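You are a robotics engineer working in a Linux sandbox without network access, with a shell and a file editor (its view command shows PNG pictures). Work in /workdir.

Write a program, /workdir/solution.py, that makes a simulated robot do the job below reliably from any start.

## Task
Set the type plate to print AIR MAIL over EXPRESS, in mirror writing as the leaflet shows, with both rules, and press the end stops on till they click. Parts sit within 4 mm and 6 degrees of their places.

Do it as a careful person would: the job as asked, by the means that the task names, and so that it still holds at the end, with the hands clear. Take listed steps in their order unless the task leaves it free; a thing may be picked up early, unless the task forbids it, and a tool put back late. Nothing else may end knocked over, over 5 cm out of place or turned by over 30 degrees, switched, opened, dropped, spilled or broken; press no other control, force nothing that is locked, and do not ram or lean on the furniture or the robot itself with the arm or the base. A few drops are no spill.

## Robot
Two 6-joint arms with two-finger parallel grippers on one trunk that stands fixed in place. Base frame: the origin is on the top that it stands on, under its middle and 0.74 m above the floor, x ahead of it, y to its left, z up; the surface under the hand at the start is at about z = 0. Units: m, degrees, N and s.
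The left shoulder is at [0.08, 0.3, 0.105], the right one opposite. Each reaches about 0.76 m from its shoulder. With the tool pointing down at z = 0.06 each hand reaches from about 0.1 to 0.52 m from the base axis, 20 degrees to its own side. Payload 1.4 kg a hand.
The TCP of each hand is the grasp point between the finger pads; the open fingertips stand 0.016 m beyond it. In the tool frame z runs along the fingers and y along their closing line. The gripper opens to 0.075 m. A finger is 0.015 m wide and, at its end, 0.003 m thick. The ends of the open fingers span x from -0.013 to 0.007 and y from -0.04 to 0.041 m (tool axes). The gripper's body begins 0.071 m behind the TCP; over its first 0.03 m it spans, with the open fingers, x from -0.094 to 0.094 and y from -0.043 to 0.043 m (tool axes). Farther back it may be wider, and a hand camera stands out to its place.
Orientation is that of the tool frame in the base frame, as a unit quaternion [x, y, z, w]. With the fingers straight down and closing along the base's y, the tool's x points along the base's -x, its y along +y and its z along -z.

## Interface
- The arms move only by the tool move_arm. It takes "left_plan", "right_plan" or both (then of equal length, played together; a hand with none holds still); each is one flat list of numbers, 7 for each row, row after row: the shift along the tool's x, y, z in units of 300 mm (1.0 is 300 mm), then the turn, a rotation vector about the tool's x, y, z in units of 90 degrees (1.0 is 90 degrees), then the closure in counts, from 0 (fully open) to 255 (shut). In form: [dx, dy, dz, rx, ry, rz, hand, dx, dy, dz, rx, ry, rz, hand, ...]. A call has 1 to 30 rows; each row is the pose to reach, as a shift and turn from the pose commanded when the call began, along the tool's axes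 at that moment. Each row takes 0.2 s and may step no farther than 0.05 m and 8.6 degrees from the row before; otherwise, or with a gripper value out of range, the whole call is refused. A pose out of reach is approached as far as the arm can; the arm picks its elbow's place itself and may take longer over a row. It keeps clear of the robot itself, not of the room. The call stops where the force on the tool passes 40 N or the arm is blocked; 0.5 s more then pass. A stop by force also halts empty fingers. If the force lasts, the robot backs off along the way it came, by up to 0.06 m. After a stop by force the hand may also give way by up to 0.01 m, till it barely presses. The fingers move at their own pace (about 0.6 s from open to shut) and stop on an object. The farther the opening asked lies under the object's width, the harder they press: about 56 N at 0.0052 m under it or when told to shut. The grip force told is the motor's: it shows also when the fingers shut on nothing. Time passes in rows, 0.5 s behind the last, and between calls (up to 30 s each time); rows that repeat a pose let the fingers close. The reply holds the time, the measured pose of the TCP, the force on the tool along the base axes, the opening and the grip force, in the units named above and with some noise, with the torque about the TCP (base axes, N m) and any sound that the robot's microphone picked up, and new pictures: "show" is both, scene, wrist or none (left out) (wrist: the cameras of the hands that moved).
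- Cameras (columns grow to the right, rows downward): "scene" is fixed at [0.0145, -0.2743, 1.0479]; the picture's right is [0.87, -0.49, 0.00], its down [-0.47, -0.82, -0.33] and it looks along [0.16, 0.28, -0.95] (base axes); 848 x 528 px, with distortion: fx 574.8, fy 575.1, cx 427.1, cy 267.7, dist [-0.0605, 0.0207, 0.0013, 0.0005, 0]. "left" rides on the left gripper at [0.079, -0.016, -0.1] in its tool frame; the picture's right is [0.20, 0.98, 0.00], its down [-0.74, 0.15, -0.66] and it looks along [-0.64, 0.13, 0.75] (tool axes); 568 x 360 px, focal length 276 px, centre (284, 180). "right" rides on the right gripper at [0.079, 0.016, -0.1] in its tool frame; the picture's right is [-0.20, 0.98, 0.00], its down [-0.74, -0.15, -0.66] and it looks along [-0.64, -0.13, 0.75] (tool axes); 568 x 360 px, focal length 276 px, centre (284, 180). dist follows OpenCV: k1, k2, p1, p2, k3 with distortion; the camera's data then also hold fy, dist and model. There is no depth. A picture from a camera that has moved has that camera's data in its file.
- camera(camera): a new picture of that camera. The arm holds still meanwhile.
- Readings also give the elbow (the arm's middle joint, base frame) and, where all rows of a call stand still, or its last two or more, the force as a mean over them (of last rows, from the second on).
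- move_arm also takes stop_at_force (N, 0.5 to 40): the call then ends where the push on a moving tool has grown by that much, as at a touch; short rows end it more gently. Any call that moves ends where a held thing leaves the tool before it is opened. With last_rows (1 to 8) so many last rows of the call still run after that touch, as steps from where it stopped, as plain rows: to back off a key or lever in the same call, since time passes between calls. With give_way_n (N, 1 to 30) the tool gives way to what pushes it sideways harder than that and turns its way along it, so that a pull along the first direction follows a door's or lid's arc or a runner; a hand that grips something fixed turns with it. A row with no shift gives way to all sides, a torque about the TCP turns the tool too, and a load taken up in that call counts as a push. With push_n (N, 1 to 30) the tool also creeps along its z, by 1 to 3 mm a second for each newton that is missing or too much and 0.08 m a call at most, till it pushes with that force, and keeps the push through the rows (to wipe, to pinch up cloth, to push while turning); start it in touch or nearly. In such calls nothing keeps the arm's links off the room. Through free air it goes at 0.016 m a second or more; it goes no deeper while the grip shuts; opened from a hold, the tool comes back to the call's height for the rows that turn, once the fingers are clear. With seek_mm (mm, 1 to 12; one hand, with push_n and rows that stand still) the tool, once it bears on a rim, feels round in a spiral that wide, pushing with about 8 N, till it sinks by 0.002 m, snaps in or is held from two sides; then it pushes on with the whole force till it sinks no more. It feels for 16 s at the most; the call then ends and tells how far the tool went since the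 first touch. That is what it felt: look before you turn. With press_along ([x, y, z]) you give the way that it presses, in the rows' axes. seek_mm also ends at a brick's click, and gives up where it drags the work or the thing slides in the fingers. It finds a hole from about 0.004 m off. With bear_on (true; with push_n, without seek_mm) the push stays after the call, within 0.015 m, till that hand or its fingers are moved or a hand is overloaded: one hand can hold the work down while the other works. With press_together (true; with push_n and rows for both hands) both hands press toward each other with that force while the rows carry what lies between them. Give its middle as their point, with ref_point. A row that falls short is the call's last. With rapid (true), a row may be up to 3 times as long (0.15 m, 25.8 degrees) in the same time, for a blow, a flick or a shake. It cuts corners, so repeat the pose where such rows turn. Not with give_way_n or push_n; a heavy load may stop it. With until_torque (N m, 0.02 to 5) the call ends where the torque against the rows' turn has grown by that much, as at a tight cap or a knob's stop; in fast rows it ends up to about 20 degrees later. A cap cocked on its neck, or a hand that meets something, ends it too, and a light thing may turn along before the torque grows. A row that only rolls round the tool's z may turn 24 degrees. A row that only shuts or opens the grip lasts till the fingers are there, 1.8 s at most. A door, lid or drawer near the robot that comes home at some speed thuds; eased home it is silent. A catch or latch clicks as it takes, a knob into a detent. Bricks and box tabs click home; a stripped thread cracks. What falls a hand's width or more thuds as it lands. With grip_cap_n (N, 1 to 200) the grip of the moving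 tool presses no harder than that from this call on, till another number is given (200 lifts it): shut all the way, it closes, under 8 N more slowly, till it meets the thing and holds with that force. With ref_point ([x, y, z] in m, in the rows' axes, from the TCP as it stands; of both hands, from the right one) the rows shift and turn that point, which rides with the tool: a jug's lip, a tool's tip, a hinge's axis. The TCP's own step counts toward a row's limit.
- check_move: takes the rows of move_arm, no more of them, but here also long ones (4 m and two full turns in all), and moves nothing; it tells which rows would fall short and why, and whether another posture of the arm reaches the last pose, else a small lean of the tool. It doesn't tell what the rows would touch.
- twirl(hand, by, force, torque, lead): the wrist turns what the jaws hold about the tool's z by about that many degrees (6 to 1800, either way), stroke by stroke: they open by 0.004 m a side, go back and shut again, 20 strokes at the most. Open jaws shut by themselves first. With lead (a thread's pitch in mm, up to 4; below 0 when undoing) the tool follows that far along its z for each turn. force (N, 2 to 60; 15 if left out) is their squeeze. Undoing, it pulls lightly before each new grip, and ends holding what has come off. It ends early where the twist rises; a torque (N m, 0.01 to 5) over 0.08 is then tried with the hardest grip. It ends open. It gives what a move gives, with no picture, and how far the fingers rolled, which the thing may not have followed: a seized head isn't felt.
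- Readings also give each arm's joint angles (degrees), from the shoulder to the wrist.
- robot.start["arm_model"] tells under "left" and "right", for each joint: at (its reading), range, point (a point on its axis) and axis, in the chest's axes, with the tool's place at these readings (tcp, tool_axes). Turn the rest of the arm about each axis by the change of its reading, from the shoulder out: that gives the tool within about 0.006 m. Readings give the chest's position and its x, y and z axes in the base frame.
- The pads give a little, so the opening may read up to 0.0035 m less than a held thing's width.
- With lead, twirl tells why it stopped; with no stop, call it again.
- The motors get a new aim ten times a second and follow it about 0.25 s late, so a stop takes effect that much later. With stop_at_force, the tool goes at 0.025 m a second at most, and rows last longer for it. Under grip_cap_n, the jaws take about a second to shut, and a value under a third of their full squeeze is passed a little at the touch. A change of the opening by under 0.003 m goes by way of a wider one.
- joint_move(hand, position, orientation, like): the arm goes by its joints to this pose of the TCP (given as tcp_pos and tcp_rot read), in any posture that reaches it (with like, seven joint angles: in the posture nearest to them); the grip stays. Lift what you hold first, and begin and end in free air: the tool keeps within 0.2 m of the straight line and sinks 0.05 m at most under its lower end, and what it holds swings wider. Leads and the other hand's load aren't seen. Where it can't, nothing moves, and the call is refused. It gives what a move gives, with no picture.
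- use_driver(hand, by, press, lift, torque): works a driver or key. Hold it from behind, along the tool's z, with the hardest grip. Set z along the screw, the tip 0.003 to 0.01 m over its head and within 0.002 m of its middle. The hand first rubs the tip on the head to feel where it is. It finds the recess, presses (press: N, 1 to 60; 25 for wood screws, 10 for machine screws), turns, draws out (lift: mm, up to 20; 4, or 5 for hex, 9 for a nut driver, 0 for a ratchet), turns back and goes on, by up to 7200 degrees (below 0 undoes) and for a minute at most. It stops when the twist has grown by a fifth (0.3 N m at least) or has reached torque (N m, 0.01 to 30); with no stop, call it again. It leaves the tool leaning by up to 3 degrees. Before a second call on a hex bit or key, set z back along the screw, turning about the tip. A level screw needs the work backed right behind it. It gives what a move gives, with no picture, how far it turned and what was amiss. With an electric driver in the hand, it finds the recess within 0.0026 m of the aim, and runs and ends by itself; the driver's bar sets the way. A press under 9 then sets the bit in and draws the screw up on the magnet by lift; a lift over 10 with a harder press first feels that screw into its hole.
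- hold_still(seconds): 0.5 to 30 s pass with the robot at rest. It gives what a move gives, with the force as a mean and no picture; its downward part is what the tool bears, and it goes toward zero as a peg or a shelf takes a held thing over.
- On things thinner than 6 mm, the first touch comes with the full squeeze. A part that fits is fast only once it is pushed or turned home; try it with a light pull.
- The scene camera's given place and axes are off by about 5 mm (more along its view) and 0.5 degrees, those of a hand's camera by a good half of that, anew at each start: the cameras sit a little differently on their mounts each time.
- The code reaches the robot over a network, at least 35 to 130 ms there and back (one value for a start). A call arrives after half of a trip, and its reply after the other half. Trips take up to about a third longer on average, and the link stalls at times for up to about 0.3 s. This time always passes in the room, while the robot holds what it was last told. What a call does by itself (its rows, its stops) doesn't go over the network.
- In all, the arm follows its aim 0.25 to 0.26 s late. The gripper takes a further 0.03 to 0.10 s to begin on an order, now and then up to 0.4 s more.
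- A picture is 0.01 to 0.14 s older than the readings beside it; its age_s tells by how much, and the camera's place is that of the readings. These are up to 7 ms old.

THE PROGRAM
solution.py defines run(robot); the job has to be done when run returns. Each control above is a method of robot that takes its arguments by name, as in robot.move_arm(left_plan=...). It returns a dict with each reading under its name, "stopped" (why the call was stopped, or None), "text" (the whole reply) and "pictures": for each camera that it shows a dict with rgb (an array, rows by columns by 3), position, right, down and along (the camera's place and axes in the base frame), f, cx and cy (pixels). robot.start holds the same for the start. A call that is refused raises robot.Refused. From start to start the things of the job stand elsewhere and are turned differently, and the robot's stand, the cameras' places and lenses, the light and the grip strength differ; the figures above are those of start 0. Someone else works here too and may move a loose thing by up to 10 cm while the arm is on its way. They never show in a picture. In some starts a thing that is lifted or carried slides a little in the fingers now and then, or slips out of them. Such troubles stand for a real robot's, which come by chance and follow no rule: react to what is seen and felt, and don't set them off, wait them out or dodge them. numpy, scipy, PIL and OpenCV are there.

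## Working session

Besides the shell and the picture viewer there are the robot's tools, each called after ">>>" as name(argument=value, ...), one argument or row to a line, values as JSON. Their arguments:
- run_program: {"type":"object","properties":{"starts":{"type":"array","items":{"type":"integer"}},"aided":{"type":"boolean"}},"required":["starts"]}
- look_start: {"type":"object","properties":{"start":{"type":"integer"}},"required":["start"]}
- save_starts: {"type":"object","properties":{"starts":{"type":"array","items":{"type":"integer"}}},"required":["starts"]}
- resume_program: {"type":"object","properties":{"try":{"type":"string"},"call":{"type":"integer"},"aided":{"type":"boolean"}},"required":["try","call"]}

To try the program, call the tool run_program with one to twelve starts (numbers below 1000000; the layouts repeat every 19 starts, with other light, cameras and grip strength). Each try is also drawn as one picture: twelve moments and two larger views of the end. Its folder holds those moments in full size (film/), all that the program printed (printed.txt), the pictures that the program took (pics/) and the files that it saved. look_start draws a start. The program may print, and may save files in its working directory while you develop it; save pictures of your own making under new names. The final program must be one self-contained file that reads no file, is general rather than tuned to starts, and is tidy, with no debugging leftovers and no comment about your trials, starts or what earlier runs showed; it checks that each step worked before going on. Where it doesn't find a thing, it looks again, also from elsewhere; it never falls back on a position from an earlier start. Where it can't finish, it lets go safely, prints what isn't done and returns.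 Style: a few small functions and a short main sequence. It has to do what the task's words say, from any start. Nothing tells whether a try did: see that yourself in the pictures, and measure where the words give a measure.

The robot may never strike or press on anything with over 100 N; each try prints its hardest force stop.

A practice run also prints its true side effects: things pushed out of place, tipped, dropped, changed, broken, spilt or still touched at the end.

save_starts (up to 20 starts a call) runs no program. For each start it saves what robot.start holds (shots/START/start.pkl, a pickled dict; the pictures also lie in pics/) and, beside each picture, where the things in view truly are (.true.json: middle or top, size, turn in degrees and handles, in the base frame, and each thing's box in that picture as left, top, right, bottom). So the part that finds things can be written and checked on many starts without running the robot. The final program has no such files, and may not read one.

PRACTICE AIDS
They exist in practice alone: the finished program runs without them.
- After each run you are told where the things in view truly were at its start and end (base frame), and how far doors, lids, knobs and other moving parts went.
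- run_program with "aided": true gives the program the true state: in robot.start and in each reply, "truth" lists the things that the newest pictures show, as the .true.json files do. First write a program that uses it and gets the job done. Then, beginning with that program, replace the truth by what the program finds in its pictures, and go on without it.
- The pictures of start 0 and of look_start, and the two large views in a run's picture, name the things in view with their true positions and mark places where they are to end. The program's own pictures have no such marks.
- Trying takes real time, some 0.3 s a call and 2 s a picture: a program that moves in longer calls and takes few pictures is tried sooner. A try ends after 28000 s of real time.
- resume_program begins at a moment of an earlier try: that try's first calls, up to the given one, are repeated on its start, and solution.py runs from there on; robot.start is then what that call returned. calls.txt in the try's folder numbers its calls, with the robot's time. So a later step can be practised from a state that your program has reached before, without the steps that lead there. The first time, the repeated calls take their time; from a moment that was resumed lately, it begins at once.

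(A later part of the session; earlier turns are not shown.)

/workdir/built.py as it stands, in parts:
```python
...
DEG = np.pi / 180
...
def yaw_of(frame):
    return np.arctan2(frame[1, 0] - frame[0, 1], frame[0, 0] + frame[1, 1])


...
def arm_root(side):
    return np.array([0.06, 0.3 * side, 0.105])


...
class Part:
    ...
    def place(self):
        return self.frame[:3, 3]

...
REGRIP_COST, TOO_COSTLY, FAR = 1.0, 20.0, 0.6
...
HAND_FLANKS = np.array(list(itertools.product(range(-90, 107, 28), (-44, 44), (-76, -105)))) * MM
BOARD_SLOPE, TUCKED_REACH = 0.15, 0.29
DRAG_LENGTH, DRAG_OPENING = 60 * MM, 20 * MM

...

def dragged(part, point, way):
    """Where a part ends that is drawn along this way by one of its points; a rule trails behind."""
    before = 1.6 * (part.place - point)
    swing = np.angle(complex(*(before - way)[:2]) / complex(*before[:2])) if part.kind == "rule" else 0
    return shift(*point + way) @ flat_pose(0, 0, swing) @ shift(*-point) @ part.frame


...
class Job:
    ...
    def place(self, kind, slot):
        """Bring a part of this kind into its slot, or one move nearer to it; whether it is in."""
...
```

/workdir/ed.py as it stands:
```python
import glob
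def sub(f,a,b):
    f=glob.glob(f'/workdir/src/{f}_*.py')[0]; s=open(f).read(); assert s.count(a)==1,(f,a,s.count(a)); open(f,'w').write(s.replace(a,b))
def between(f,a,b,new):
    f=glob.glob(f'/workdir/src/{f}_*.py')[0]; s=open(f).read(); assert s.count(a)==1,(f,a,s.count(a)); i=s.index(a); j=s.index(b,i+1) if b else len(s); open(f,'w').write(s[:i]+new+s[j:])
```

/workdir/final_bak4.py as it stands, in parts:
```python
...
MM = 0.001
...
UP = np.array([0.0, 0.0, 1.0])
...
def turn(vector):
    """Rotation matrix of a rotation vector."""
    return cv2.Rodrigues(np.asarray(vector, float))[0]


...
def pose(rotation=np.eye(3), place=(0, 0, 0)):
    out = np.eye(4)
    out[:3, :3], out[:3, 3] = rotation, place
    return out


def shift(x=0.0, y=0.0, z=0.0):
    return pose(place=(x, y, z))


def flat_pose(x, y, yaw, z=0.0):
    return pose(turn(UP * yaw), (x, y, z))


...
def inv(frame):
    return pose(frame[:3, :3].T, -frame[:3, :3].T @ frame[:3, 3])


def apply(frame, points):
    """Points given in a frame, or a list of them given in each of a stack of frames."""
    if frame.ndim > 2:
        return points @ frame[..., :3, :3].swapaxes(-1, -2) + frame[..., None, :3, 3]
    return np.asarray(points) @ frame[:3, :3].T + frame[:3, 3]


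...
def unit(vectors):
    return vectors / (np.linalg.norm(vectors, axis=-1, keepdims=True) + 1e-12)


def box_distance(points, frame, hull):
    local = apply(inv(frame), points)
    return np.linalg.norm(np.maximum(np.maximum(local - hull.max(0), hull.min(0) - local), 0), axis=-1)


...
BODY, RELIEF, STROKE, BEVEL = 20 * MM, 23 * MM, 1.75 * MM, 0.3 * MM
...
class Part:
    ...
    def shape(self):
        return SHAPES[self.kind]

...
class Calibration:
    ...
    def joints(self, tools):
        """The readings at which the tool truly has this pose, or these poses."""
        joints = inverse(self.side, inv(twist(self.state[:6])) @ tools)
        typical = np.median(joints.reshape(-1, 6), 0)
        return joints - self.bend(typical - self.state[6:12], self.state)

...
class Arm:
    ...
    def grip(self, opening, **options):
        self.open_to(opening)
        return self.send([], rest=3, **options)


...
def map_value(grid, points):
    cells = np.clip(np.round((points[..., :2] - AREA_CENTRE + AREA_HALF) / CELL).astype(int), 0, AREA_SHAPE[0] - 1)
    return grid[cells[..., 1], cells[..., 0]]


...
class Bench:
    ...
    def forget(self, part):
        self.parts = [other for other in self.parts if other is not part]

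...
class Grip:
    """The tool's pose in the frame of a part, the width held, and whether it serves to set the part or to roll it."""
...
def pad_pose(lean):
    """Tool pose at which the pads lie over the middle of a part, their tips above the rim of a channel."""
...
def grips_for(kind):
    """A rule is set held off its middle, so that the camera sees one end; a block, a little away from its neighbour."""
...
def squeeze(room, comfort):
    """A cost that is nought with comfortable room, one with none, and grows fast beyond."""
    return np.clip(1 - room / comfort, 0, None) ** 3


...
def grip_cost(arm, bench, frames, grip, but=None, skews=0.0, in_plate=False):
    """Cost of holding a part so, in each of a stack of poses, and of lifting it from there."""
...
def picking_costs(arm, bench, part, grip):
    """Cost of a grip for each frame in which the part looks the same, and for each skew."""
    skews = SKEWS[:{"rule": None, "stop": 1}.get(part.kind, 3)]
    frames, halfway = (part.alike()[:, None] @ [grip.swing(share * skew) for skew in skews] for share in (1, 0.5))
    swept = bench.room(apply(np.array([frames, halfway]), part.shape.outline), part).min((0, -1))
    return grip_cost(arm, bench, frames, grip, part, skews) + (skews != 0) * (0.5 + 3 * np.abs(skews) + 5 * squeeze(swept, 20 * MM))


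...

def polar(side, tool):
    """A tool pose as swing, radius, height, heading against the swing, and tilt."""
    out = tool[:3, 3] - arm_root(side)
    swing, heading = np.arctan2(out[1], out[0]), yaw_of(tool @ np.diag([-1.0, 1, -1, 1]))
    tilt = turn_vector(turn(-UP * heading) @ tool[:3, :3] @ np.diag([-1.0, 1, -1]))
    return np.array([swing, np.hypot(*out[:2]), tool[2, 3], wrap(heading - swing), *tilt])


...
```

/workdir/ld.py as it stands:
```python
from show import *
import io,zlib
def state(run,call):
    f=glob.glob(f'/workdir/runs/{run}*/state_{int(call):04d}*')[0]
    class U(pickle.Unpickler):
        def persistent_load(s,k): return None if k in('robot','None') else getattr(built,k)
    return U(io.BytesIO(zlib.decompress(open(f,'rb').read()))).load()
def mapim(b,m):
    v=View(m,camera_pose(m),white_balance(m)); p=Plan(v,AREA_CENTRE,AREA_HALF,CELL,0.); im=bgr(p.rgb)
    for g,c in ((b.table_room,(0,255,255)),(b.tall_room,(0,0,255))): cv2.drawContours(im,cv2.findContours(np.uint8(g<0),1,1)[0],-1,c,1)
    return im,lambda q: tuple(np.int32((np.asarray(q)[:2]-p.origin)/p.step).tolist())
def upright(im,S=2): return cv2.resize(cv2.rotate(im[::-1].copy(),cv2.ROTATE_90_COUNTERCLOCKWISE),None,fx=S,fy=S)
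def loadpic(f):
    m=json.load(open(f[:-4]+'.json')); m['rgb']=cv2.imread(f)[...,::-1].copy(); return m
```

View /workdir/v/m.png

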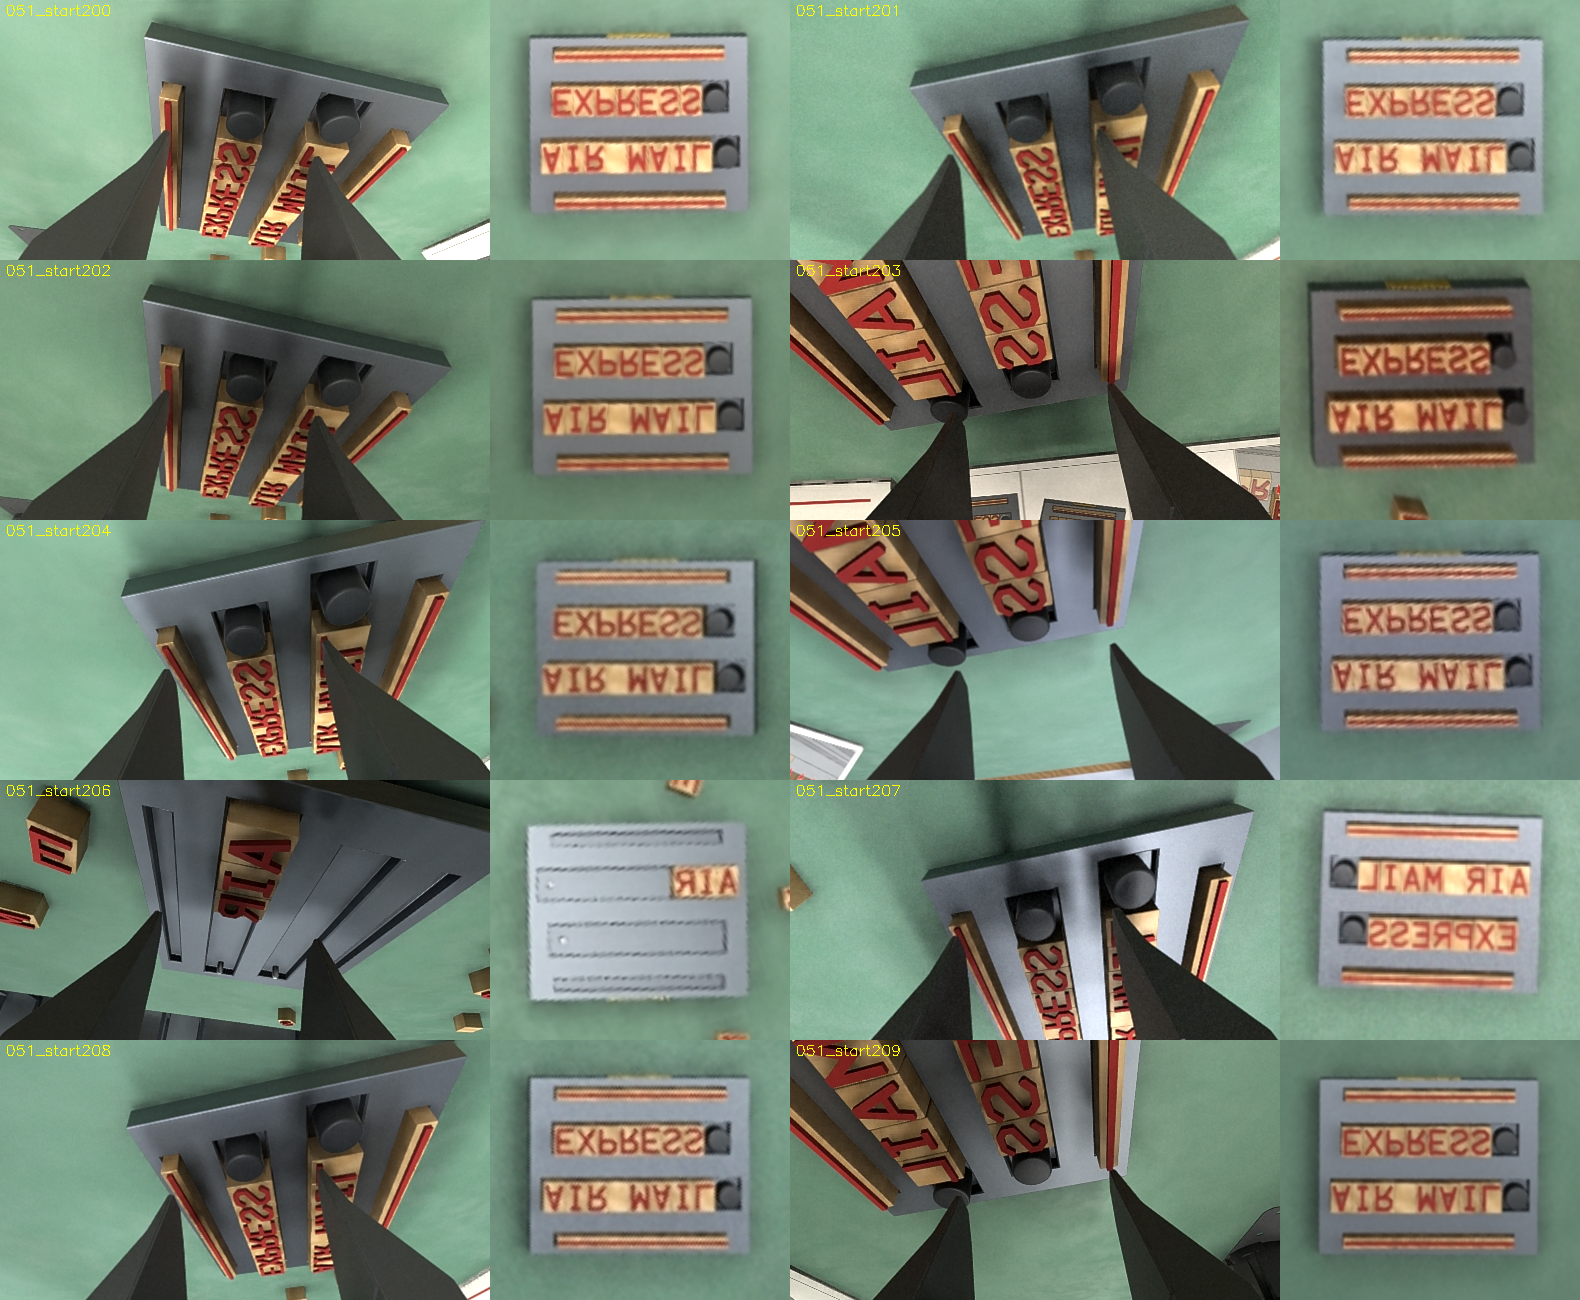

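```bash
cd /workdir && cat src/d_shapes.py | sed -n 1,212p | cut -c1-170 | grep -v "^ *\"[A-Z]\":" | head -215
```

```text
# ---------------------------------------------------------------- shapes of the parts, the plate and the hand

BODY, RELIEF, STROKE, BEVEL = 20 * MM, 23 * MM, 1.75 * MM, 0.3 * MM
BOWL = [(6.5, -10), (6.5, 10), (-3.3, 10), (-6.5, 7), (-6.5, 2), (-3.3, -0.8), (6.5, -0.8)]
GLYPHS = {
           (6.5, -7)]],
}
QUADRANTS = np.array([[1.0, -1, 0], [1, 1, 0], [-1, 1, 0], [-1, -1, 0]])
FACES = np.array([[1.0, 0, 0], [0, 1, 0], [-1, 0, 0], [0, -1, 0]])


def box(half_x, half_y, low, high):
    return np.vstack([QUADRANTS * [half_x, half_y, 0] + UP * z for z in (low, high)])


def foot_outline(half):
    foot = box(*half, 0, 0)[:4]
    return np.linspace(foot, np.roll(foot, 1, 0), 5).reshape(-1, 3)


class Type:
    """A wooden block or rule with raised red strokes; its frame lies in the middle of its foot."""

    def __init__(self, half, lines, turns, height=BODY):
        self.half, self.height, self.turns = np.array(half) * MM, height, turns
        self.strokes = [np.array(pair) * MM for line in lines for pair in zip(line, line[1:])]
        self.corners, self.outline = box(*self.half, 0, height), foot_outline(self.half)
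        self.hull = box(*self.half, 0, RELIEF if lines else height)
        self.ink_edges = self.stroke_edges()

    def ink_distance(self, points):
        distance = np.full(points.shape[:-1], 1.0)
        for a, b in self.strokes:
            along, local = unit(b - a), points[..., :2] - (a + b) / 2
            beyond = np.abs(local @ along) - np.linalg.norm(b - a) / 2 + 0.3 * MM
            distance = np.minimum(distance, np.maximum(beyond, np.abs(local @ [-along[1], along[0]])) - STROKE)
        return distance

    def stroke_edges(self):
        rows = [np.zeros((0, 12))]
        for a, b in self.strokes:
            a, b = np.append(a, RELIEF - BEVEL), np.append(b, RELIEF - BEVEL)
            for outward in np.cross(UP, unit(b - a)) * [[1], [-1]]:
                side = outward * (STROKE - 0.2 * MM)
                rows.append(edge(a + side, b + side, outward, RED, self.half[0] / 10 + 3 * MM))
        rows = np.vstack(rows)
        return rows[self.ink_distance(rows[:, :3] + 1.6 * MM * rows[:, 6:9]) > 1.2 * MM]

    def behind_ink(self, points, eye):
        """Whether the raised strokes stand between these points on the shoulder and the eye."""
        sight = eye - points
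        steps = sight * (RELIEF - BODY) / np.maximum(sight[:, 2:], 0.01)
        return self.ink_distance(points + np.linspace(0, 1, 5)[:, None, None] * steps).min(0) < 0.7 * MM

    def edges(self, eye):
        """Edges that can be seen from this point."""
        foot, sides, shoulder = self.corners[:4] - QUADRANTS * [0.2 * MM, 0, 0], [], []
        facing = ((eye - foot) * FACES).sum(1) > 0
        for i, j in zip(range(4), (1, 2, 3, 0)):
            inset, step = unit(foot[j] - foot[i]) * 1.5 * MM, max(np.linalg.norm(foot[j] - foot[i]) / 24, 3.5 * MM)
            a, b, top = foot[i] + inset, foot[j] - inset, UP * (self.height - BEVEL)
            if facing[i]:
                sides.append(edge(a, b, FACES[i] - UP, WARM, step))
                sides.append(edge(a + top - UP * 2 * BEVEL, b + top - UP * 2 * BEVEL, FACES[i] - UP, BRIGHT, 2 * step))
            else:
                shoulder.append(edge(a + top, b + top, FACES[i], WARM, step))
            if facing[i] != facing[j]:
                sides.append(edge(foot[j] + UP * 1.5 * MM, foot[j] + top - UP * 1.7 * MM, FACES[i] + FACES[j], WARM, 2.5 * MM))
        shoulder, ink = np.vstack(shoulder), self.ink_edges.copy()
        toward = ((eye - ink[:, :3]) * ink[:, 6:9]).sum(1) > 0
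        beyond = ink[:, :3] - (eye - ink[:, :3]) * (RELIEF - BODY) / max(eye[2] - RELIEF, 0.01) * ~toward[:, None]
        covered = self.behind_ink(beyond + 1.6 * MM * ink[:, 6:9], eye)
        ink[toward, 2] -= 0.9 * MM
        return np.vstack(sides + [shoulder[~self.behind_ink(shoulder[:, :3], eye)], ink[~covered]])


class EndStop:
    """A black cylinder with a hole underneath."""

    def __init__(self, radius, height):
        self.half, self.height, self.turns = np.array([radius, radius]), height, 12
        angles = np.arange(24) * np.pi / 12
        self.ring = np.column_stack([np.cos(angles), np.sin(angles), 0 * angles])
        self.outline = self.ring * radius
        self.hull = self.corners = np.vstack([self.ring * radius, self.ring * radius + UP * height])

    def edges(self, eye):
        radius, rows = self.half[0], []
        for outward in self.ring:
            rim, span = outward * radius, np.cross(UP, outward) * radius / 8
            facing = unit((eye - rim)[:2]) @ outward[:2]
            if facing > 0.15:
                rows.append(edge(rim - span, rim + span, outward - UP, -BRIGHT))
            elif facing < -0.15:
                rows.append(edge(rim - span + UP * self.height, rim + span + UP * self.height, outward, -BRIGHT))
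        grazing = np.arccos(radius / max(np.linalg.norm(eye[:2]), 1.01 * radius))
        for sign in (1, -1):
            outward = turn(UP * sign * grazing) @ unit(eye * [1, 1, 0])
            rim = outward * radius
            rows.append(edge(rim + UP * 2 * MM, rim + UP * (self.height - 2 * MM), outward, -BRIGHT))
        return np.vstack(rows)


SHAPES = {letter: Type((10, 14), lines, 2 if letter in "INSX" else 1) for letter, lines in GLYPHS.items()}
SHAPES["blank"] = Type((10, 14), [], 2)
# A toppled block has its letter on the side toward -x.
TOPPLED = {"on side": Type((10, 14), [], 1), "on end": Type((10, 10), [], 1, 28 * MM)}
SHAPES.update(TOPPLED)
SHAPES["rule"] = Type((80, 5), [[(-76.5, 0), (76.5, 0)]], 2)
SHAPES["stop"] = EndStop(10.5 * MM, 20 * MM)

# The plate's frame lies on the table under its middle: x along the lines, y toward the upper line.
PLATE_HALF, PLATE_TOP, PLATE_FLOOR = np.array([104, 82.1]) * MM, 16 * MM, 9 * MM
CHANNELS = np.array([[-94.4, 92.3, 26, 14.1], [-84.2, 82.2, -26, 14.1],
                     [-80.15, 80.15, 68, 5.1], [-80.15, 80.15, -68, 5.1]]) * MM
PINS, PIN_HEIGHT = np.array([[-82.2, 26], [-72.0, -26]]) * MM, 12 * MM
PITCH = 20.0 * MM
PLATE_HULL = box(*PLATE_HALF, 0, PLATE_TOP)


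def plate_outline(eye):
    """The plate's outline against the table as seen from this point."""
    rows = []
    for a, b, outward in zip(PLATE_HULL, np.roll(PLATE_HULL[:4], -1, 0), FACES):
        lift = UP * (5 * MM if (eye - a) @ outward > 0 else PLATE_TOP)
        rows.append(edge(a + lift, b + lift, outward, NOT_GREEN, 7 * MM)[1:-1])
    return np.vstack(rows)


def plate_edges(eye):
    """The edges of the plate's top and of its channels as seen from this point."""
    rows = []
    for i, outward in enumerate(FACES):
        a, b = PLATE_HULL[4 + i], PLATE_HULL[4 + (i + 1) % 4]
        drop, contrast = (UP * 0.5 * MM, BRIGHT) if (eye - a) @ outward > 0.06 * eye[2] else (0, NOT_GREEN)
        rows.append(edge(a - drop, b - drop, outward, contrast, (6 + 3 * (i % 2)) * MM)[1:-1])
    return np.vstack(rows + [channel_edges(eye, *channel) for channel in CHANNELS])


def channel_edges(eye, left, right, middle, half):
    """The upper and lower edges of the dark walls that face the eye, and the rims of those that face away."""
    corners, rows = QUADRANTS * [(right - left) / 2, half, 0] + [(left + right) / 2, middle, 0], []
    for i, outward in enumerate(FACES):
        a, b = corners[i], corners[(i + 1) % 4]
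        inset, step = unit(b - a) * 1.5 * MM, 10 * MM if i % 2 else min(half / 3, 4 * MM)
        upper, lower, rim = (edge(a + inset + offset, b - inset + offset, way, contrast, step) for offset, way, contrast in (
            (UP * (PLATE_TOP - 0.85 * MM) + outward * 0.25 * MM, UP, -BRIGHT),
            (UP * (PLATE_FLOOR + 0.6 * MM) - outward * 0.25 * MM, -UP, -BRIGHT),
            (UP * PLATE_TOP + outward * MM, -outward, BRIGHT)))
        sight = eye - upper[:, :3]
        slope, broad = (sight @ outward) / sight[:, 2], -(sight @ outward) > 1.3 * (sight ** 2).sum(1)
        rows += [upper[broad], lower[broad & ((i % 2 == 0) | (-slope * 6 * MM < 2 * half - 3 * MM))]]
        if i % 2 == 0:
            rows.append(rim[slope > 0.15])
    return np.vstack(rows)


# Finger outline in the tool frame: x, distance outward from the pad, z.
FINGER_TIP, FINGER_KNEE, FINGER_ROOT, BACK_TIP, BACK_ROOT = np.array(
    [[6.71, 2.59, 14.92], [6.96, 7.37, -12.27], [7.53, 23.76, -52.78], [-5.66, -0.33, 14.01], [-45.5, 1.48, -30.99]]) * MM
FINGER_HULLS = [np.array(points) * MM for points in (
    [[7, 2.6, 16], [7, -0.4, 16], [-5.5, -0.4, 16], [-5.5, 2.6, 16], [7, 7.4, -12], [7, 1, -12], [-29, 1, -12]],
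    [[7, 7.4, -12], [7, 1, -12], [-29, 1, -12], [8, 25, -53], [8, 25, -75], [8, 2, -75], [-70, 2, -60], [-70, 25, -60]])]
PALM = box(0.045, 0.05, -0.1, -0.066) - [0.04, 0, 0]
CAMERA_HULL = box(0.055, 0.03, -0.135, -0.085) + [0.055, 0, 0]
ARM_FOOT = box(0.07, 0.08, 0, 0.1) - [0.025, 0, 0]
FULL_OPENING = 75 * MM


def on_finger(points, sign, opening):
    return points * [1, sign, 1] + [0, sign * opening / 2, 0]


def hand_bodies(opening):
    return [on_finger(hull, sign, opening) for hull in FINGER_HULLS for sign in (1, -1)] + [PALM]


def open_finger_edges(_eye):
    rows = []
    for sign in (1, -1):
        tip, knee, root, back_tip, back_root = on_finger(
            np.array([FINGER_TIP, FINGER_KNEE, FINGER_ROOT, BACK_TIP, BACK_ROOT]), sign, FULL_OPENING)
        rows += [edge(tip, knee, (0, sign, 0), -BRIGHT)[1:], edge(knee, root, (0, sign, 0), -BRIGHT)[1:-2],
                 edge(back_tip, back_root, (-0.3, -sign, 0.2), -BRIGHT)[1:-4]]
    return np.vstack(rows)


def camera_mount(side):
    """Nominal pose of a hand's camera in the tool frame."""
    axes = [[0.2030 * side, -0.7387, -0.6427], [0.9792, 0.1536 * side, 0.1328 * side], [0, -0.6563, 0.7545]]
    return pose(Rotation.from_matrix(axes).as_matrix(), (0.0786, -0.0164 * side, -0.1001))


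def arm_bodies(side, joints):
    """Rough convex hulls round the links of an arm."""
    frames = link_frames(side, joints)
    spine = [arm_root(side) - 0.08 * UP, frames[1][:3, 3], frames[2][:3, 3], apply(frames[2], (0.05, 0, 0.055)),
             frames[3][:3, 3], frames[4][:3, 3], apply(frames[5], (0.07, 0, 0))]
    knob = np.vstack([box(0.028, 0.028, -0.028, 0.028), 0.048 * np.eye(3), -0.048 * np.eye(3)])
    hand = hand_bodies(FULL_OPENING) + [CAMERA_HULL]
    return [np.vstack([knob + a, knob + b]) for a, b in zip(spine, spine[1:])] + [apply(frames[6], h) for h in hand]
```

```bash
cd /workdir && cat t64.py; cat > t65.py <<'E'
from ld import *
job=state('045',99); b=job.bench
P=sorted(glob.glob('runs/045_start16/pics/*scene.png'),key=lambda p:int(p.split('/')[-1].split('_')[0]))
im,px=mapim(b,loadpic(P[-1]))
for p in b.parts: print(p.kind,np.round(p.place[:2],3),round(yaw_of(p.frame)/DEG),p.seen_close, [round(np.linalg.norm((p.place-arm_root(s))[:2]),3) for s in (1,-1)])
im=upright(im,4); cv2.imwrite('v/m.png',im[100:1000,100:1200])
E
python3 t65.py
```

```text
from ld import *
import time
job=state('045',99); b=job.bench
np.set_printoptions(precision=3,suppress=True)
for p in b.parts:
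    if p.place[0]>.69:
        p.frame=shift(.011,.005)@p.frame
for p in list(b.parts):
    if p.kind=='P': b.forget(p)
for p in b.parts:
    if p.place[0]>.69:
      for k in range(3):
        t=time.time(); R=[plan_drag(a,b,p,inv(shift(-.068)@pad_pose(50*DEG)) if p.kind=='blank' else None) for a in job.arms]; i=int(np.argmin([r[0] for r in R])); c,T,w=R[i]; a=job.arms[i]
        print(p.kind,p.place,round(yaw_of(p.frame)/DEG),a.name,round(c,2),'lean',round(np.arccos(-T[2,2])/DEG),'head',round(np.arctan2(T[1,2],T[0,2])/DEG),'way',w,np.round(a.calibration.joints(T)/DEG),T[:3,3]-p.place,round(time.time()-t,1))
        ends = apply(p.frame, np.outer([-1, 1], [62 * MM * (p.kind == "rule"), 0, 0])); pt=min(ends,key=lambda e:np.linalg.norm(e-arm_root(a.side)))
        p.frame=dragged(p,pt,w)
        c=min(picking_costs(a,b,p,g).min() for a in job.arms for g in grips_for(p.kind)); print('   pick',round(c,2))
        if c<5: break
      b.forget(p)
rule [0.34 0.22] 27 True [np.float64(0.294), np.float64(0.588)]
rule [0.79 0.2 ] 42 False [np.float64(0.732), np.float64(0.881)]
S [ 0.58 -0.22] 40 False [np.float64(0.74), np.float64(0.531)]
blank [ 0.8  -0.12] 20 False [np.float64(0.85), np.float64(0.762)]
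M [ 0.3  -0.01] 80 False [np.float64(0.395), np.float64(0.379)]
S [0.69 0.01] 175 False [np.float64(0.7), np.float64(0.705)]
E [0.26 0.04] 105 False [np.float64(0.331), np.float64(0.394)]
T [0.67 0.05] 0 False [np.float64(0.654), np.float64(0.699)]
E [0.36 0.07] 160 False [np.float64(0.378), np.float64(0.479)]
L [0.2  0.09] 145 False [np.float64(0.254), np.float64(0.409)]
M [0.61 0.12] 175 False [np.float64(0.576), np.float64(0.686)]
A [0.07 0.14] -10 False [np.float64(0.156), np.float64(0.445)]
R [0.13 0.17] -150 False [np.float64(0.148), np.float64(0.473)]
X [0.48 0.18] 5 True [np.float64(0.434), np.float64(0.637)]
P [0.64 0.22] -160 False [np.float64(0.59), np.float64(0.78)]
I [0.45 0.23] 80 False [np.float64(0.393), np.float64(0.659)]
stop [0.09 0.01] 0 True [np.float64(0.287), np.float64(0.317)]
stop [0.7 0.1] 0 False [np.float64(0.669), np.float64(0.757)]
```

View /workdir/v/m.png

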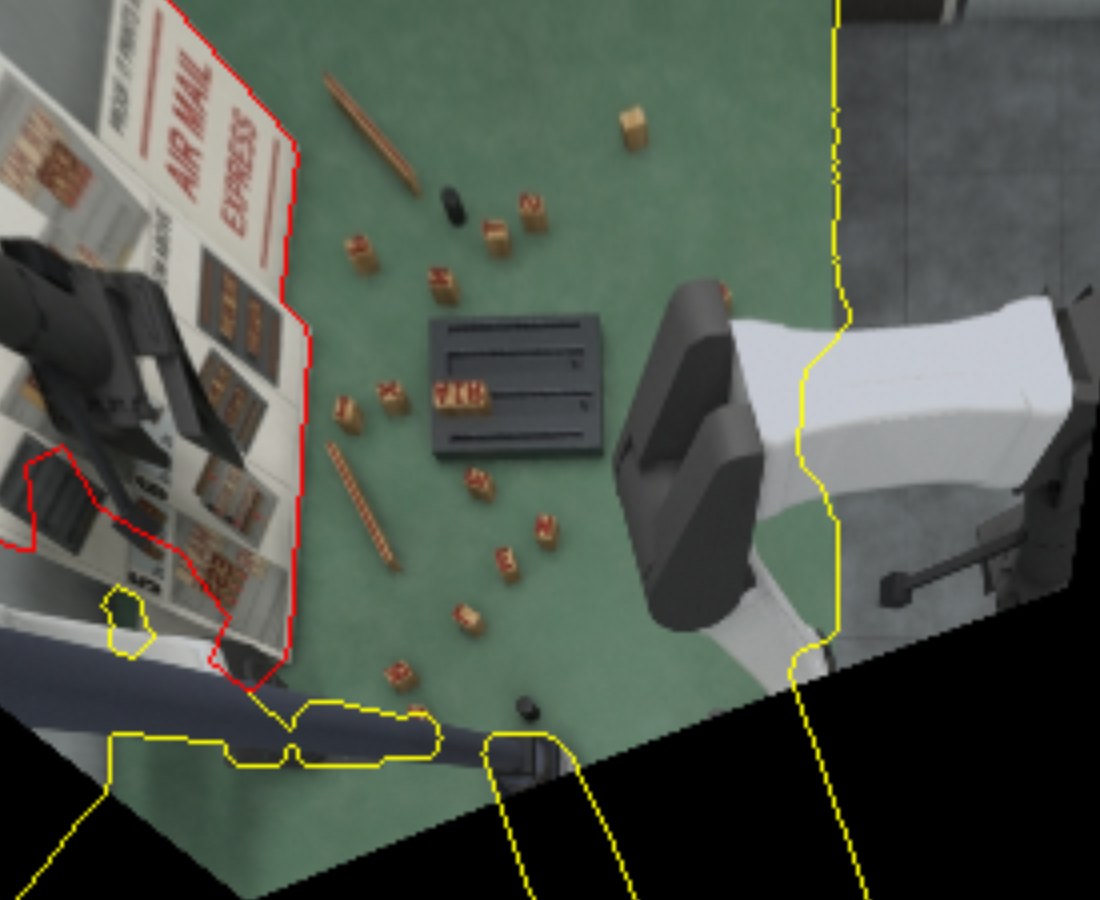

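```bash
cd /workdir
cat > p1.py <<'E'
from ed import *
between('i','def dragged(','def polar(','''def swept(part, point, way):
    """Where a part ends that is pushed along this way at one of its points; a rule swings about its far end."""
    before = 2.1 * (part.place - point)
    swing = np.angle(complex(*(before - way)[:2]) / complex(*before[:2])) if part.kind == "rule" else 0
    return shift(*point + way) @ flat_pose(0, 0, swing) @ shift(*-point) @ part.frame


def raking_frames(part, point, way):
    """Poses of a rule that lies on its side behind a point of a part, face toward it, its end sloping down."""
    behind = min(((point - apply(part.frame, part.shape.outline)) @ unit(way)).max(), 17 * MM)
    start = flat_pose(*point[:2], np.arctan2(way[1], way[0])) @ shift(-behind - RAKE_GAP, 0, RAKE_HEIGHT)
    frames = []
    for side, slope, beyond in itertools.product((1, -1), np.radians([18, 24, 30]), (10 * MM, 18 * MM)):
        rotation = turn(UP * side * np.pi / 2) @ turn((0, slope, 0)) @ turn((side * np.pi / 2, 0, 0))
        frames.append(start @ pose(rotation, (0, side * beyond, 0)) @ shift(-80 * MM, side * 5 * MM, -RELIEF))
    return frames


def reach_cost(arms, bench, part, frames):
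    """How hard a part is to pick in each of these poses, with a slope toward the robot where it cannot be picked."""
    alike = frames[..., None, :, :] @ inv(part.frame) @ part.alike()
    picking = np.min([grip_cost(arm, bench, alike, grip, part) for arm in arms for grip in grips_for(part.kind)], (0, -1))
    distance = np.min([np.linalg.norm(frames[..., :3, 3] - arm_root(arm.side), axis=-1) for arm in arms], 0)
    return np.minimum(picking, 8) + 40 * np.maximum(distance - FAR, 0)


def plan_stroke(arm, bench, part, grip):
    """Cost, first pose of the rule in this grip, and way of the best stroke that sweeps a part toward the arm."""
    ends = apply(part.frame, np.outer([-1, 1], [55 * MM * (part.kind == "rule"), 0, 0]))
    point = min(ends, key=lambda end: np.linalg.norm(end - arm_root(arm.side)))
    headings = polar(arm.side, shift(*point))[0] + np.radians(range(-80, 81, 10))
    ways = np.array([turn(UP * heading) @ (-length, 0, 0) for heading in headings for length in STROKES])
    shares = np.linspace(0, 1, 7)
    path = np.array([[swept(part, point, share * way) for way in ways] for share in shares[1:]])
    outline = apply(path, part.shape.outline)
    room = np.minimum(bench.room(outline, part), map_value(bench.table_room, outline) - 20 * MM).min((0, -1))
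    cost = 0.5 * reach_cost([arm], bench, part, path[-1]) + 6 * squeeze(room, 20 * MM)
    rakes = np.array([raking_frames(part, point, way) for way in ways])
    stroke = np.array([[shift(*share * (way + RAKE_GAP * unit(way))) for way in ways] for share in shares])[:, :, None] @ rakes
    points = np.concatenate([apply(stroke, RAKE_POINTS), apply(stroke @ grip.tool, HAND_FLANKS)], -2)
    room = np.minimum(bench.room(points, part).min(0), box_distance(points[0], part.frame, part.shape.hull)).min(-1)
    cost = cost[:, None] + 6 * squeeze(room, 16 * MM) + grip_cost(arm, bench, stroke[::3], grip, in_plate=True).max(0)
    way, rake = np.unravel_index(cost.argmin(), cost.shape)
    return cost.min(), rakes[way, rake], ways[way]


''')
sub('i','DRAG_LENGTH, DRAG_OPENING = 60 * MM, 20 * MM','''RAKE_POINTS = np.array(list(itertools.product(range(-80, 81, 10), (-5, 5), (0, 23)))) * MM
RAKE_GAP, RAKE_HEIGHT, STROKES = 10 * MM, 4 * MM, np.array([50, 75, 100, 140]) * MM''')
E
python3 p1.py; cat > t66.py <<'E'
from ld import *
import time
np.set_printoptions(precision=3,suppress=True)
for L0 in (25,35,45):
  job=state('045',99); b=job.bench
  for p in b.parts:
    if p.place[0]>.6: p.frame=shift(.011,.004)@p.frame
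  print('L0',L0)
  for kind in ('blank','S','stop','rule'):
    p=max([p for p in b.parts if p.kind==kind],key=lambda p:p.place[0])
    if kind=='S': b.forget([q for q in b.parts if q.kind=='P'][0]); b.forget(min([q for q in b.parts if q.kind=='S'],key=lambda p:p.place[0]))
    g=Grip(shift(-.068)@pad_pose(L0*DEG),.01)
    for k in range(3):
        t=time.time(); R=[plan_stroke(a,b,p,g) for a in job.arms]; i=int(np.argmin([r[0] for r in R])); c,F,w=R[i]; a=job.arms[i]; T=F@g.tool
        ends = apply(p.frame, np.outer([-1, 1], [55 * MM * (p.kind == "rule"), 0, 0])); pt=min(ends,key=lambda e:np.linalg.norm(e-arm_root(a.side)))
        room=min(b.room(apply(shift(*s*w)@F,RAKE_POINTS),p).min() for s in np.linspace(0,1,9))
        print(' ',p.kind,p.place[:2],a.name,np.round([r[0] for r in R],1),'slope',round(-np.arcsin(F[2,0])/DEG),'head',round(yaw_of(F@pose(turn((-np.pi/2*np.sign(F[2,1]),0,0))))/DEG),'way',w[:2],np.round(a.calibration.joints(T)/DEG),'room',round(room*1000),round(time.time()-t,1),end=' ')
        p.frame=swept(p,pt,w)
        c=min(picking_costs(a,b,p,g).min() for a in job.arms for g in grips_for(p.kind)); print('pick',round(c,2))
        if c<5: break
    if kind in('blank','S'): b.forget(p)
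E
python3 t66.py
```

```text
L0 25
  blank [ 0.811 -0.114] right [1006.7    2.1] slope 24 head 74 way [-0.135  0.039] [   9.   67.  -28.  -32.   -0. -107.] room 57 1.8 pick 0.36
  S [0.706 0.01 ] right [3.2 1.4] slope 18 head 96 way [-0.1  -0.01] [  15.   60.   -7.  -48.   16. -104.] room 20 1.5 pick 0.59
  stop [0.711 0.108] left [5.7 7.6] slope 24 head 24 way [-0.02   0.046] [ -13.   48.   13.  -50.  -31. -111.] room 3 1.6 pick 0.36
  rule [0.797 0.204] left [   6.7 1009.3] slope 18 head 39 way [-0.032  0.039] [ -12.   55.    4.  -52.  -16. -109.] room 6 1.6 pick 1.88
L0 35
  blank [ 0.811 -0.114] right [1006.8    2.2] slope 24 head 64 way [-0.126  0.062] [   9.   61.  -20.  -31.   -1. -105.] room 40 1.8 pick 0.39
  S [0.706 0.01 ] right [1.9 1.5] slope 18 head 96 way [-0.1  -0.01] [  12.   59.   -9.  -41.   28. -106.] room 12 1.5 pick 0.59
  stop [0.711 0.108] left [3.8 7.6] slope 24 head 24 way [-0.02   0.046] [ -16.   44.   16.  -46.  -19. -110.] room 6 1.5 pick 0.36
  rule [0.797 0.204] left [5.3 9.7] slope 18 head 39 way [-0.047  0.058] [ -15.   52.    8.  -50.   -3. -109.] room 6 1.6 pick 0.96
L0 45
  blank [ 0.811 -0.114] right [8.8 3.1] slope 24 head 64 way [-0.126  0.062] [   6.   59.  -19.  -26.   11. -106.] room 40 1.7 pick 0.39
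  S [0.706 0.01 ] right [1.9 1.8] slope 18 head 86 way [-0.1    0.008] [  12.   53.   -0.  -42.   28. -105.] room 15 1.5 pick 0.59
  stop [0.711 0.108] left [3.5 7.6] slope 30 head 14 way [-0.012  0.049] [ -13.   38.   14.  -30.  -22. -108.] room 10 1.6 pick 0.36
  rule [0.797 0.204] left [5.3 9.5] slope 24 head 29 way [-0.024  0.044] [ -13.   45.    9.  -38.   -6. -111.] room 9 1.5 pick 1.88
```

```bash
cd /workdir && cat tracer.py | head -70 && cat tr.sh && sed -n '/^class Part/,/^def find_parts/p' src/e_find.py | head -75 && sed -n '/^def find_rules/,/^def /p' src/e_find.py
```

```text
import os as _os; _os.environ['OMP_NUM_THREADS']='1'
import pickle as _pk, time as _tm, numpy as _np
_np.set_printoptions(precision=1,suppress=True,linewidth=200)
_U=_np.r_[[1000]*3,[57.296]*3]; _log=open('log.pkl','wb'); _txt=open('trace.txt','w'); _n=[0]
def _f(x):
    if isinstance(x,_np.ndarray) and x.shape==(6,): return str(x*_U)
    if isinstance(x,_np.ndarray) and x.shape==(4,4): return f'({x[0,3]:.3f},{x[1,3]:.3f},{_np.degrees(yaw_of(x)):.0f})'
    if isinstance(x,float): return f'{x:.2f}'
    c=type(x).__name__
    if c=='Setter': return x.name[0].upper()+f" t={x.reply['time_s']:.1f}"
    if c=='Part': return x.kind+_f(x.frame)
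    if c=='Bench': return f"plate {_f(x.plate)} "+' '.join(_f(p) for p in sorted(x.parts,key=lambda p:p.kind))
    if c=='Move': return f"{x.part.kind} cost {x.cost:.2f} {x.arm.name} {_f(x.frame)} lean {_np.degrees(_np.arccos(-x.grip.tool[2,2]))*_np.sign(x.grip.tool[2,0]*-1+1e-9):.0f} w {x.grip.width*1000:.0f} mid {_np.abs(x.grip.middle).max()*1000:.0f} skew {x.skew*57.3:.0f} {x.use} spot {None if x.use=='set' else _f(x.goal)}"
    return str(x)
def trace(tag,*a):
    print(_n[0],tag,*[_f(x) for x in a],file=_txt,flush=True)
    e=dict(tag=tag,n=_n[0]); _n[0]+=1
    if a and type(a[0]).__name__=='Setter':
        s=a[0]; e.update(h=s.name,pic={k:v for k,v in s.picture.items() if k!='rgb'} if s.picture else None,tool=s.tool,mount=s.mount,gains=s.gains,plate=s.bench.plate,opening=s.read('opening'),set=[(p.kind,p.frame) for p in s.bench.placed],joints=s.joints,cal=s.calibration.state)
        if s.held: e.update(H=s.hold,kind=s.held.kind,grasp=s.grasp)
        for x in a:
            if type(x).__name__=='Part': e.update(frame=x.frame,kind=x.kind)
    if a and type(a[0]).__name__=='Bench': e.update(tall=_np.int16(a[0].tall_room*1000),free=_np.int16(a[0].free_room*1000),plate=a[0].plate,parts=[(p.kind,p.frame) for p in a[0].parts])
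    _pk.dump(e,_log); _log.flush()
import io as _io; _say=open('texts.txt','w')
class _Count:
    def __init__(s,r): s._r=r; s.start=r.start; s.Refused=r.Refused; s.n=0
    def __getattr__(s,k):
        f=getattr(s._r,k)
        def g(**a):
            s.n+=1; r=f(**a)
            print(s.n,f'#{_n[0]}',k,' | '.join(l for l in r['text'].split('\n') if not l.startswith(('left_','right_','chest'))),file=_say,flush=True); return r
        return g
class _P(_pk.Pickler):
    def persistent_id(s,o):
        if isinstance(o,_Count): return 'robot'
        if isinstance(o,type) and o.__module__==__name__: return o.__name__
        if isinstance(o,_np.ndarray) and o.dtype==_np.uint8 and o.ndim==3: return 'None'
def _save(job,tag):
    import zlib; b=_io.BytesIO(); _P(b).dump(job); open(f'state_{job.robot.n:04d}_{tag}.z','wb').write(zlib.compress(b.getvalue()))
def _load(text,robot):
    import zlib,base64
    class U(_pk.Unpickler):
        def persistent_load(s,k): return robot if k=='robot' else None if k=='None' else globals()[k]
    job=U(_io.BytesIO(zlib.decompress(base64.b64decode(text)))).load()
    for a in job.arms: a.picture=None
    job.bench.__dict__.setdefault('dropped',False)
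    for i,p in enumerate(sorted(job.bench.parts,key=lambda p:getattr(p,'since',0))): p.since=i-1000
    return job
#!/bin/bash
# tr.sh RUN regex [from] [to]
grep -E "^[0-9]+ ($2)" runs/$1*/trace.txt | awk -v a=${3:-0} -v b=${4:-99999} '$1>=a && $1<=b' | sed -E 's/ +/ /g; s/\[ /[/g; s/ \]/]/g' | cut -c1-${W:-170}
class Part:
    """A loose part; a block's evidence tells how well each letter in each yaw has matched it."""
    kind: str
    frame: np.ndarray
    score: float = 1.0
    evidence: np.ndarray = None
    seen_close: bool = False
    regrips: int = 0
    since: int = field(default_factory=itertools.count().__next__)

    @property
    def place(self):
        return self.frame[:3, 3]

    @property
    def shape(self):
        return SHAPES[self.kind]

    @property
    def astray(self):
        """Whether it has fallen on the plate."""
        return self.place[2] > 0

    def alike(self):
        """All the frames in which it looks the same."""
        return np.array([self.frame @ flat_pose(0, 0, 2 * np.pi * k / self.shape.turns) for k in range(self.shape.turns)])

    def matches(self, other):
        same_sort = self.kind == other.kind or (self.kind in BLOCK_KINDS and other.kind in BLOCK_KINDS)
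        return same_sort and np.linalg.norm(self.place - other.place) < 24 * MM

    def merge(self, other):
        """Take in a new sighting, unless it is from afar and the part has been seen from near by."""
        if self.seen_close and not other.seen_close:
            return
        self.seen_close, yaw = other.seen_close, yaw_of(other.frame)
        if self.kind in BLOCK_KINDS:
            at_odds = other.evidence.flat[self.evidence.argmax()] < other.evidence.max() * (1 - 0.1 / other.score)
            self.evidence = other.evidence + (0 if at_odds and other.score > 0.92 else self.evidence)
            kind, turn_index = np.unravel_index(self.evidence.argmax(), self.evidence.shape)
            self.kind, yaw = BLOCK_KINDS[kind], YAWS[turn_index]
        change = 0 if self.kind == "stop" else wrap(yaw - yaw_of(self.frame), 2 * np.pi / self.shape.turns)
        self.frame = flat_pose(*other.place[:2], yaw_of(self.frame) + change, other.place[2])

    def put_at(self, frame):
        if self.kind in BLOCK_KINDS:
            self.evidence = np.roll(self.evidence, round((yaw_of(frame) - yaw_of(self.frame)) / YAWS[1]), 1)
        self.frame = frame


class Plan:
    """A picture redrawn from above, for one height."""

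    def __init__(self, view, centre, half, step, height):
        self.step, self.origin = step, np.asarray(centre[:2]) - half
        axis = np.arange(0, 2 * half + step / 2, step)
        grid = np.stack(np.meshgrid(axis + self.origin[0], axis + self.origin[1], [height]), -1)[:, :, 0]
        pixels = view.project(grid)
        ahead = (grid - view.camera[:3, 3]) @ view.camera[:3, 2] > 0.02
        self.rgb, self.clear = sample(view.rgb, pixels), (sample(view.clear, pixels) > 0.99) & ahead
        self.bright = self.rgb @ BRIGHT
        self.green = self.clear & is_green(self.rgb) & (self.bright > 35)
        self.warm = self.clear & (self.rgb @ WARM > 0.17 * self.bright + 3)

    def mean(self, mask, radius, inner=0.0):
        """Mean of a mask over a disc or ring round each cell."""
        count = int(radius / self.step)
        distance = np.hypot(*np.ogrid[-count:count + 1, -count:count + 1]) * self.step
        kernel = ((distance <= radius) & (distance >= inner)).astype(np.float32)
        return cv2.filter2D(mask.astype(np.float32), -1, kernel / kernel.sum())

    def peaks(self, score, least, apart):
        score = cv2.GaussianBlur(score.astype(np.float32), (0, 0), 1)
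        cells = np.argwhere((score > least) & (score == ndimage.maximum_filter(score, int(apart / self.step) | 1)))
        return self.origin + cells[:, ::-1] * self.step
def find_rules(view, centre, half):
    """Rules by their long red stroke; one end may be hidden."""
    plan = Plan(view, centre, half, 1.5 * MM, RELIEF)
    red = np.float32(plan.rgb @ RED / (plan.bright + 20))
    ridge = plan.warm & (red > 0.1) & (red - cv2.GaussianBlur(red, (0, 0), 3) > 0.06)
    lines = cv2.HoughLinesP(np.uint8(ridge), 1, 0.5 * DEG, 30, minLineLength=40, maxLineGap=3)
    rules, offsets = [], np.arange(-170, 171) * MM
    segments = [] if lines is None else plan.origin + lines.reshape(-1, 2, 2) * plan.step
    for a, b in sorted(segments, key=lambda ends: -np.linalg.norm(ends[1] - ends[0])):
        along = unit(b - a)
        across = np.outer([-25 * MM, -2 * MM, 0, 2 * MM, 25 * MM], [-along[1], along[0]])
        strip = ((a + b) / 2 + np.outer(offsets, along))[:, None] + across
        ink, warm, green, clear = (sample(np.float32(mask), (strip - plan.origin) / plan.step) > 0.5
                                   for mask in (ridge, plan.warm, plan.green, plan.clear))
        labels = ndimage.label(warm[:, 1:4].any(1))[0]
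        run = np.flatnonzero((labels == labels[170]) & ink[:, 1:4].any(1))
        if len(run) < 60 or (green | ~clear)[run][:, [0, 4]].mean(0).min() < 0.4 or green[run][:, [0, 4]].mean() < 0.3:
            continue
        shown = [clear[max(run[0] - 7, 0):run[0] + 1, 1:4].all(), clear[run[-1]:run[-1] + 8, 1:4].all()]
        guesses = np.array([offsets[run[0]] + 78 * MM, offsets[run[-1]] - 78 * MM])[shown]
        if len(guesses) and np.ptp(guesses) < 25 * MM:
            rule = Part("rule", flat_pose(*((a + b) / 2 + guesses.mean() * along), np.arctan2(along[1], along[0])))
            if all(box_distance(rule.place, other.frame, other.shape.hull) > 8 * MM for other in rules):
                rules.append(rule)
    return rules


def find_parts(view, centre, half):
```

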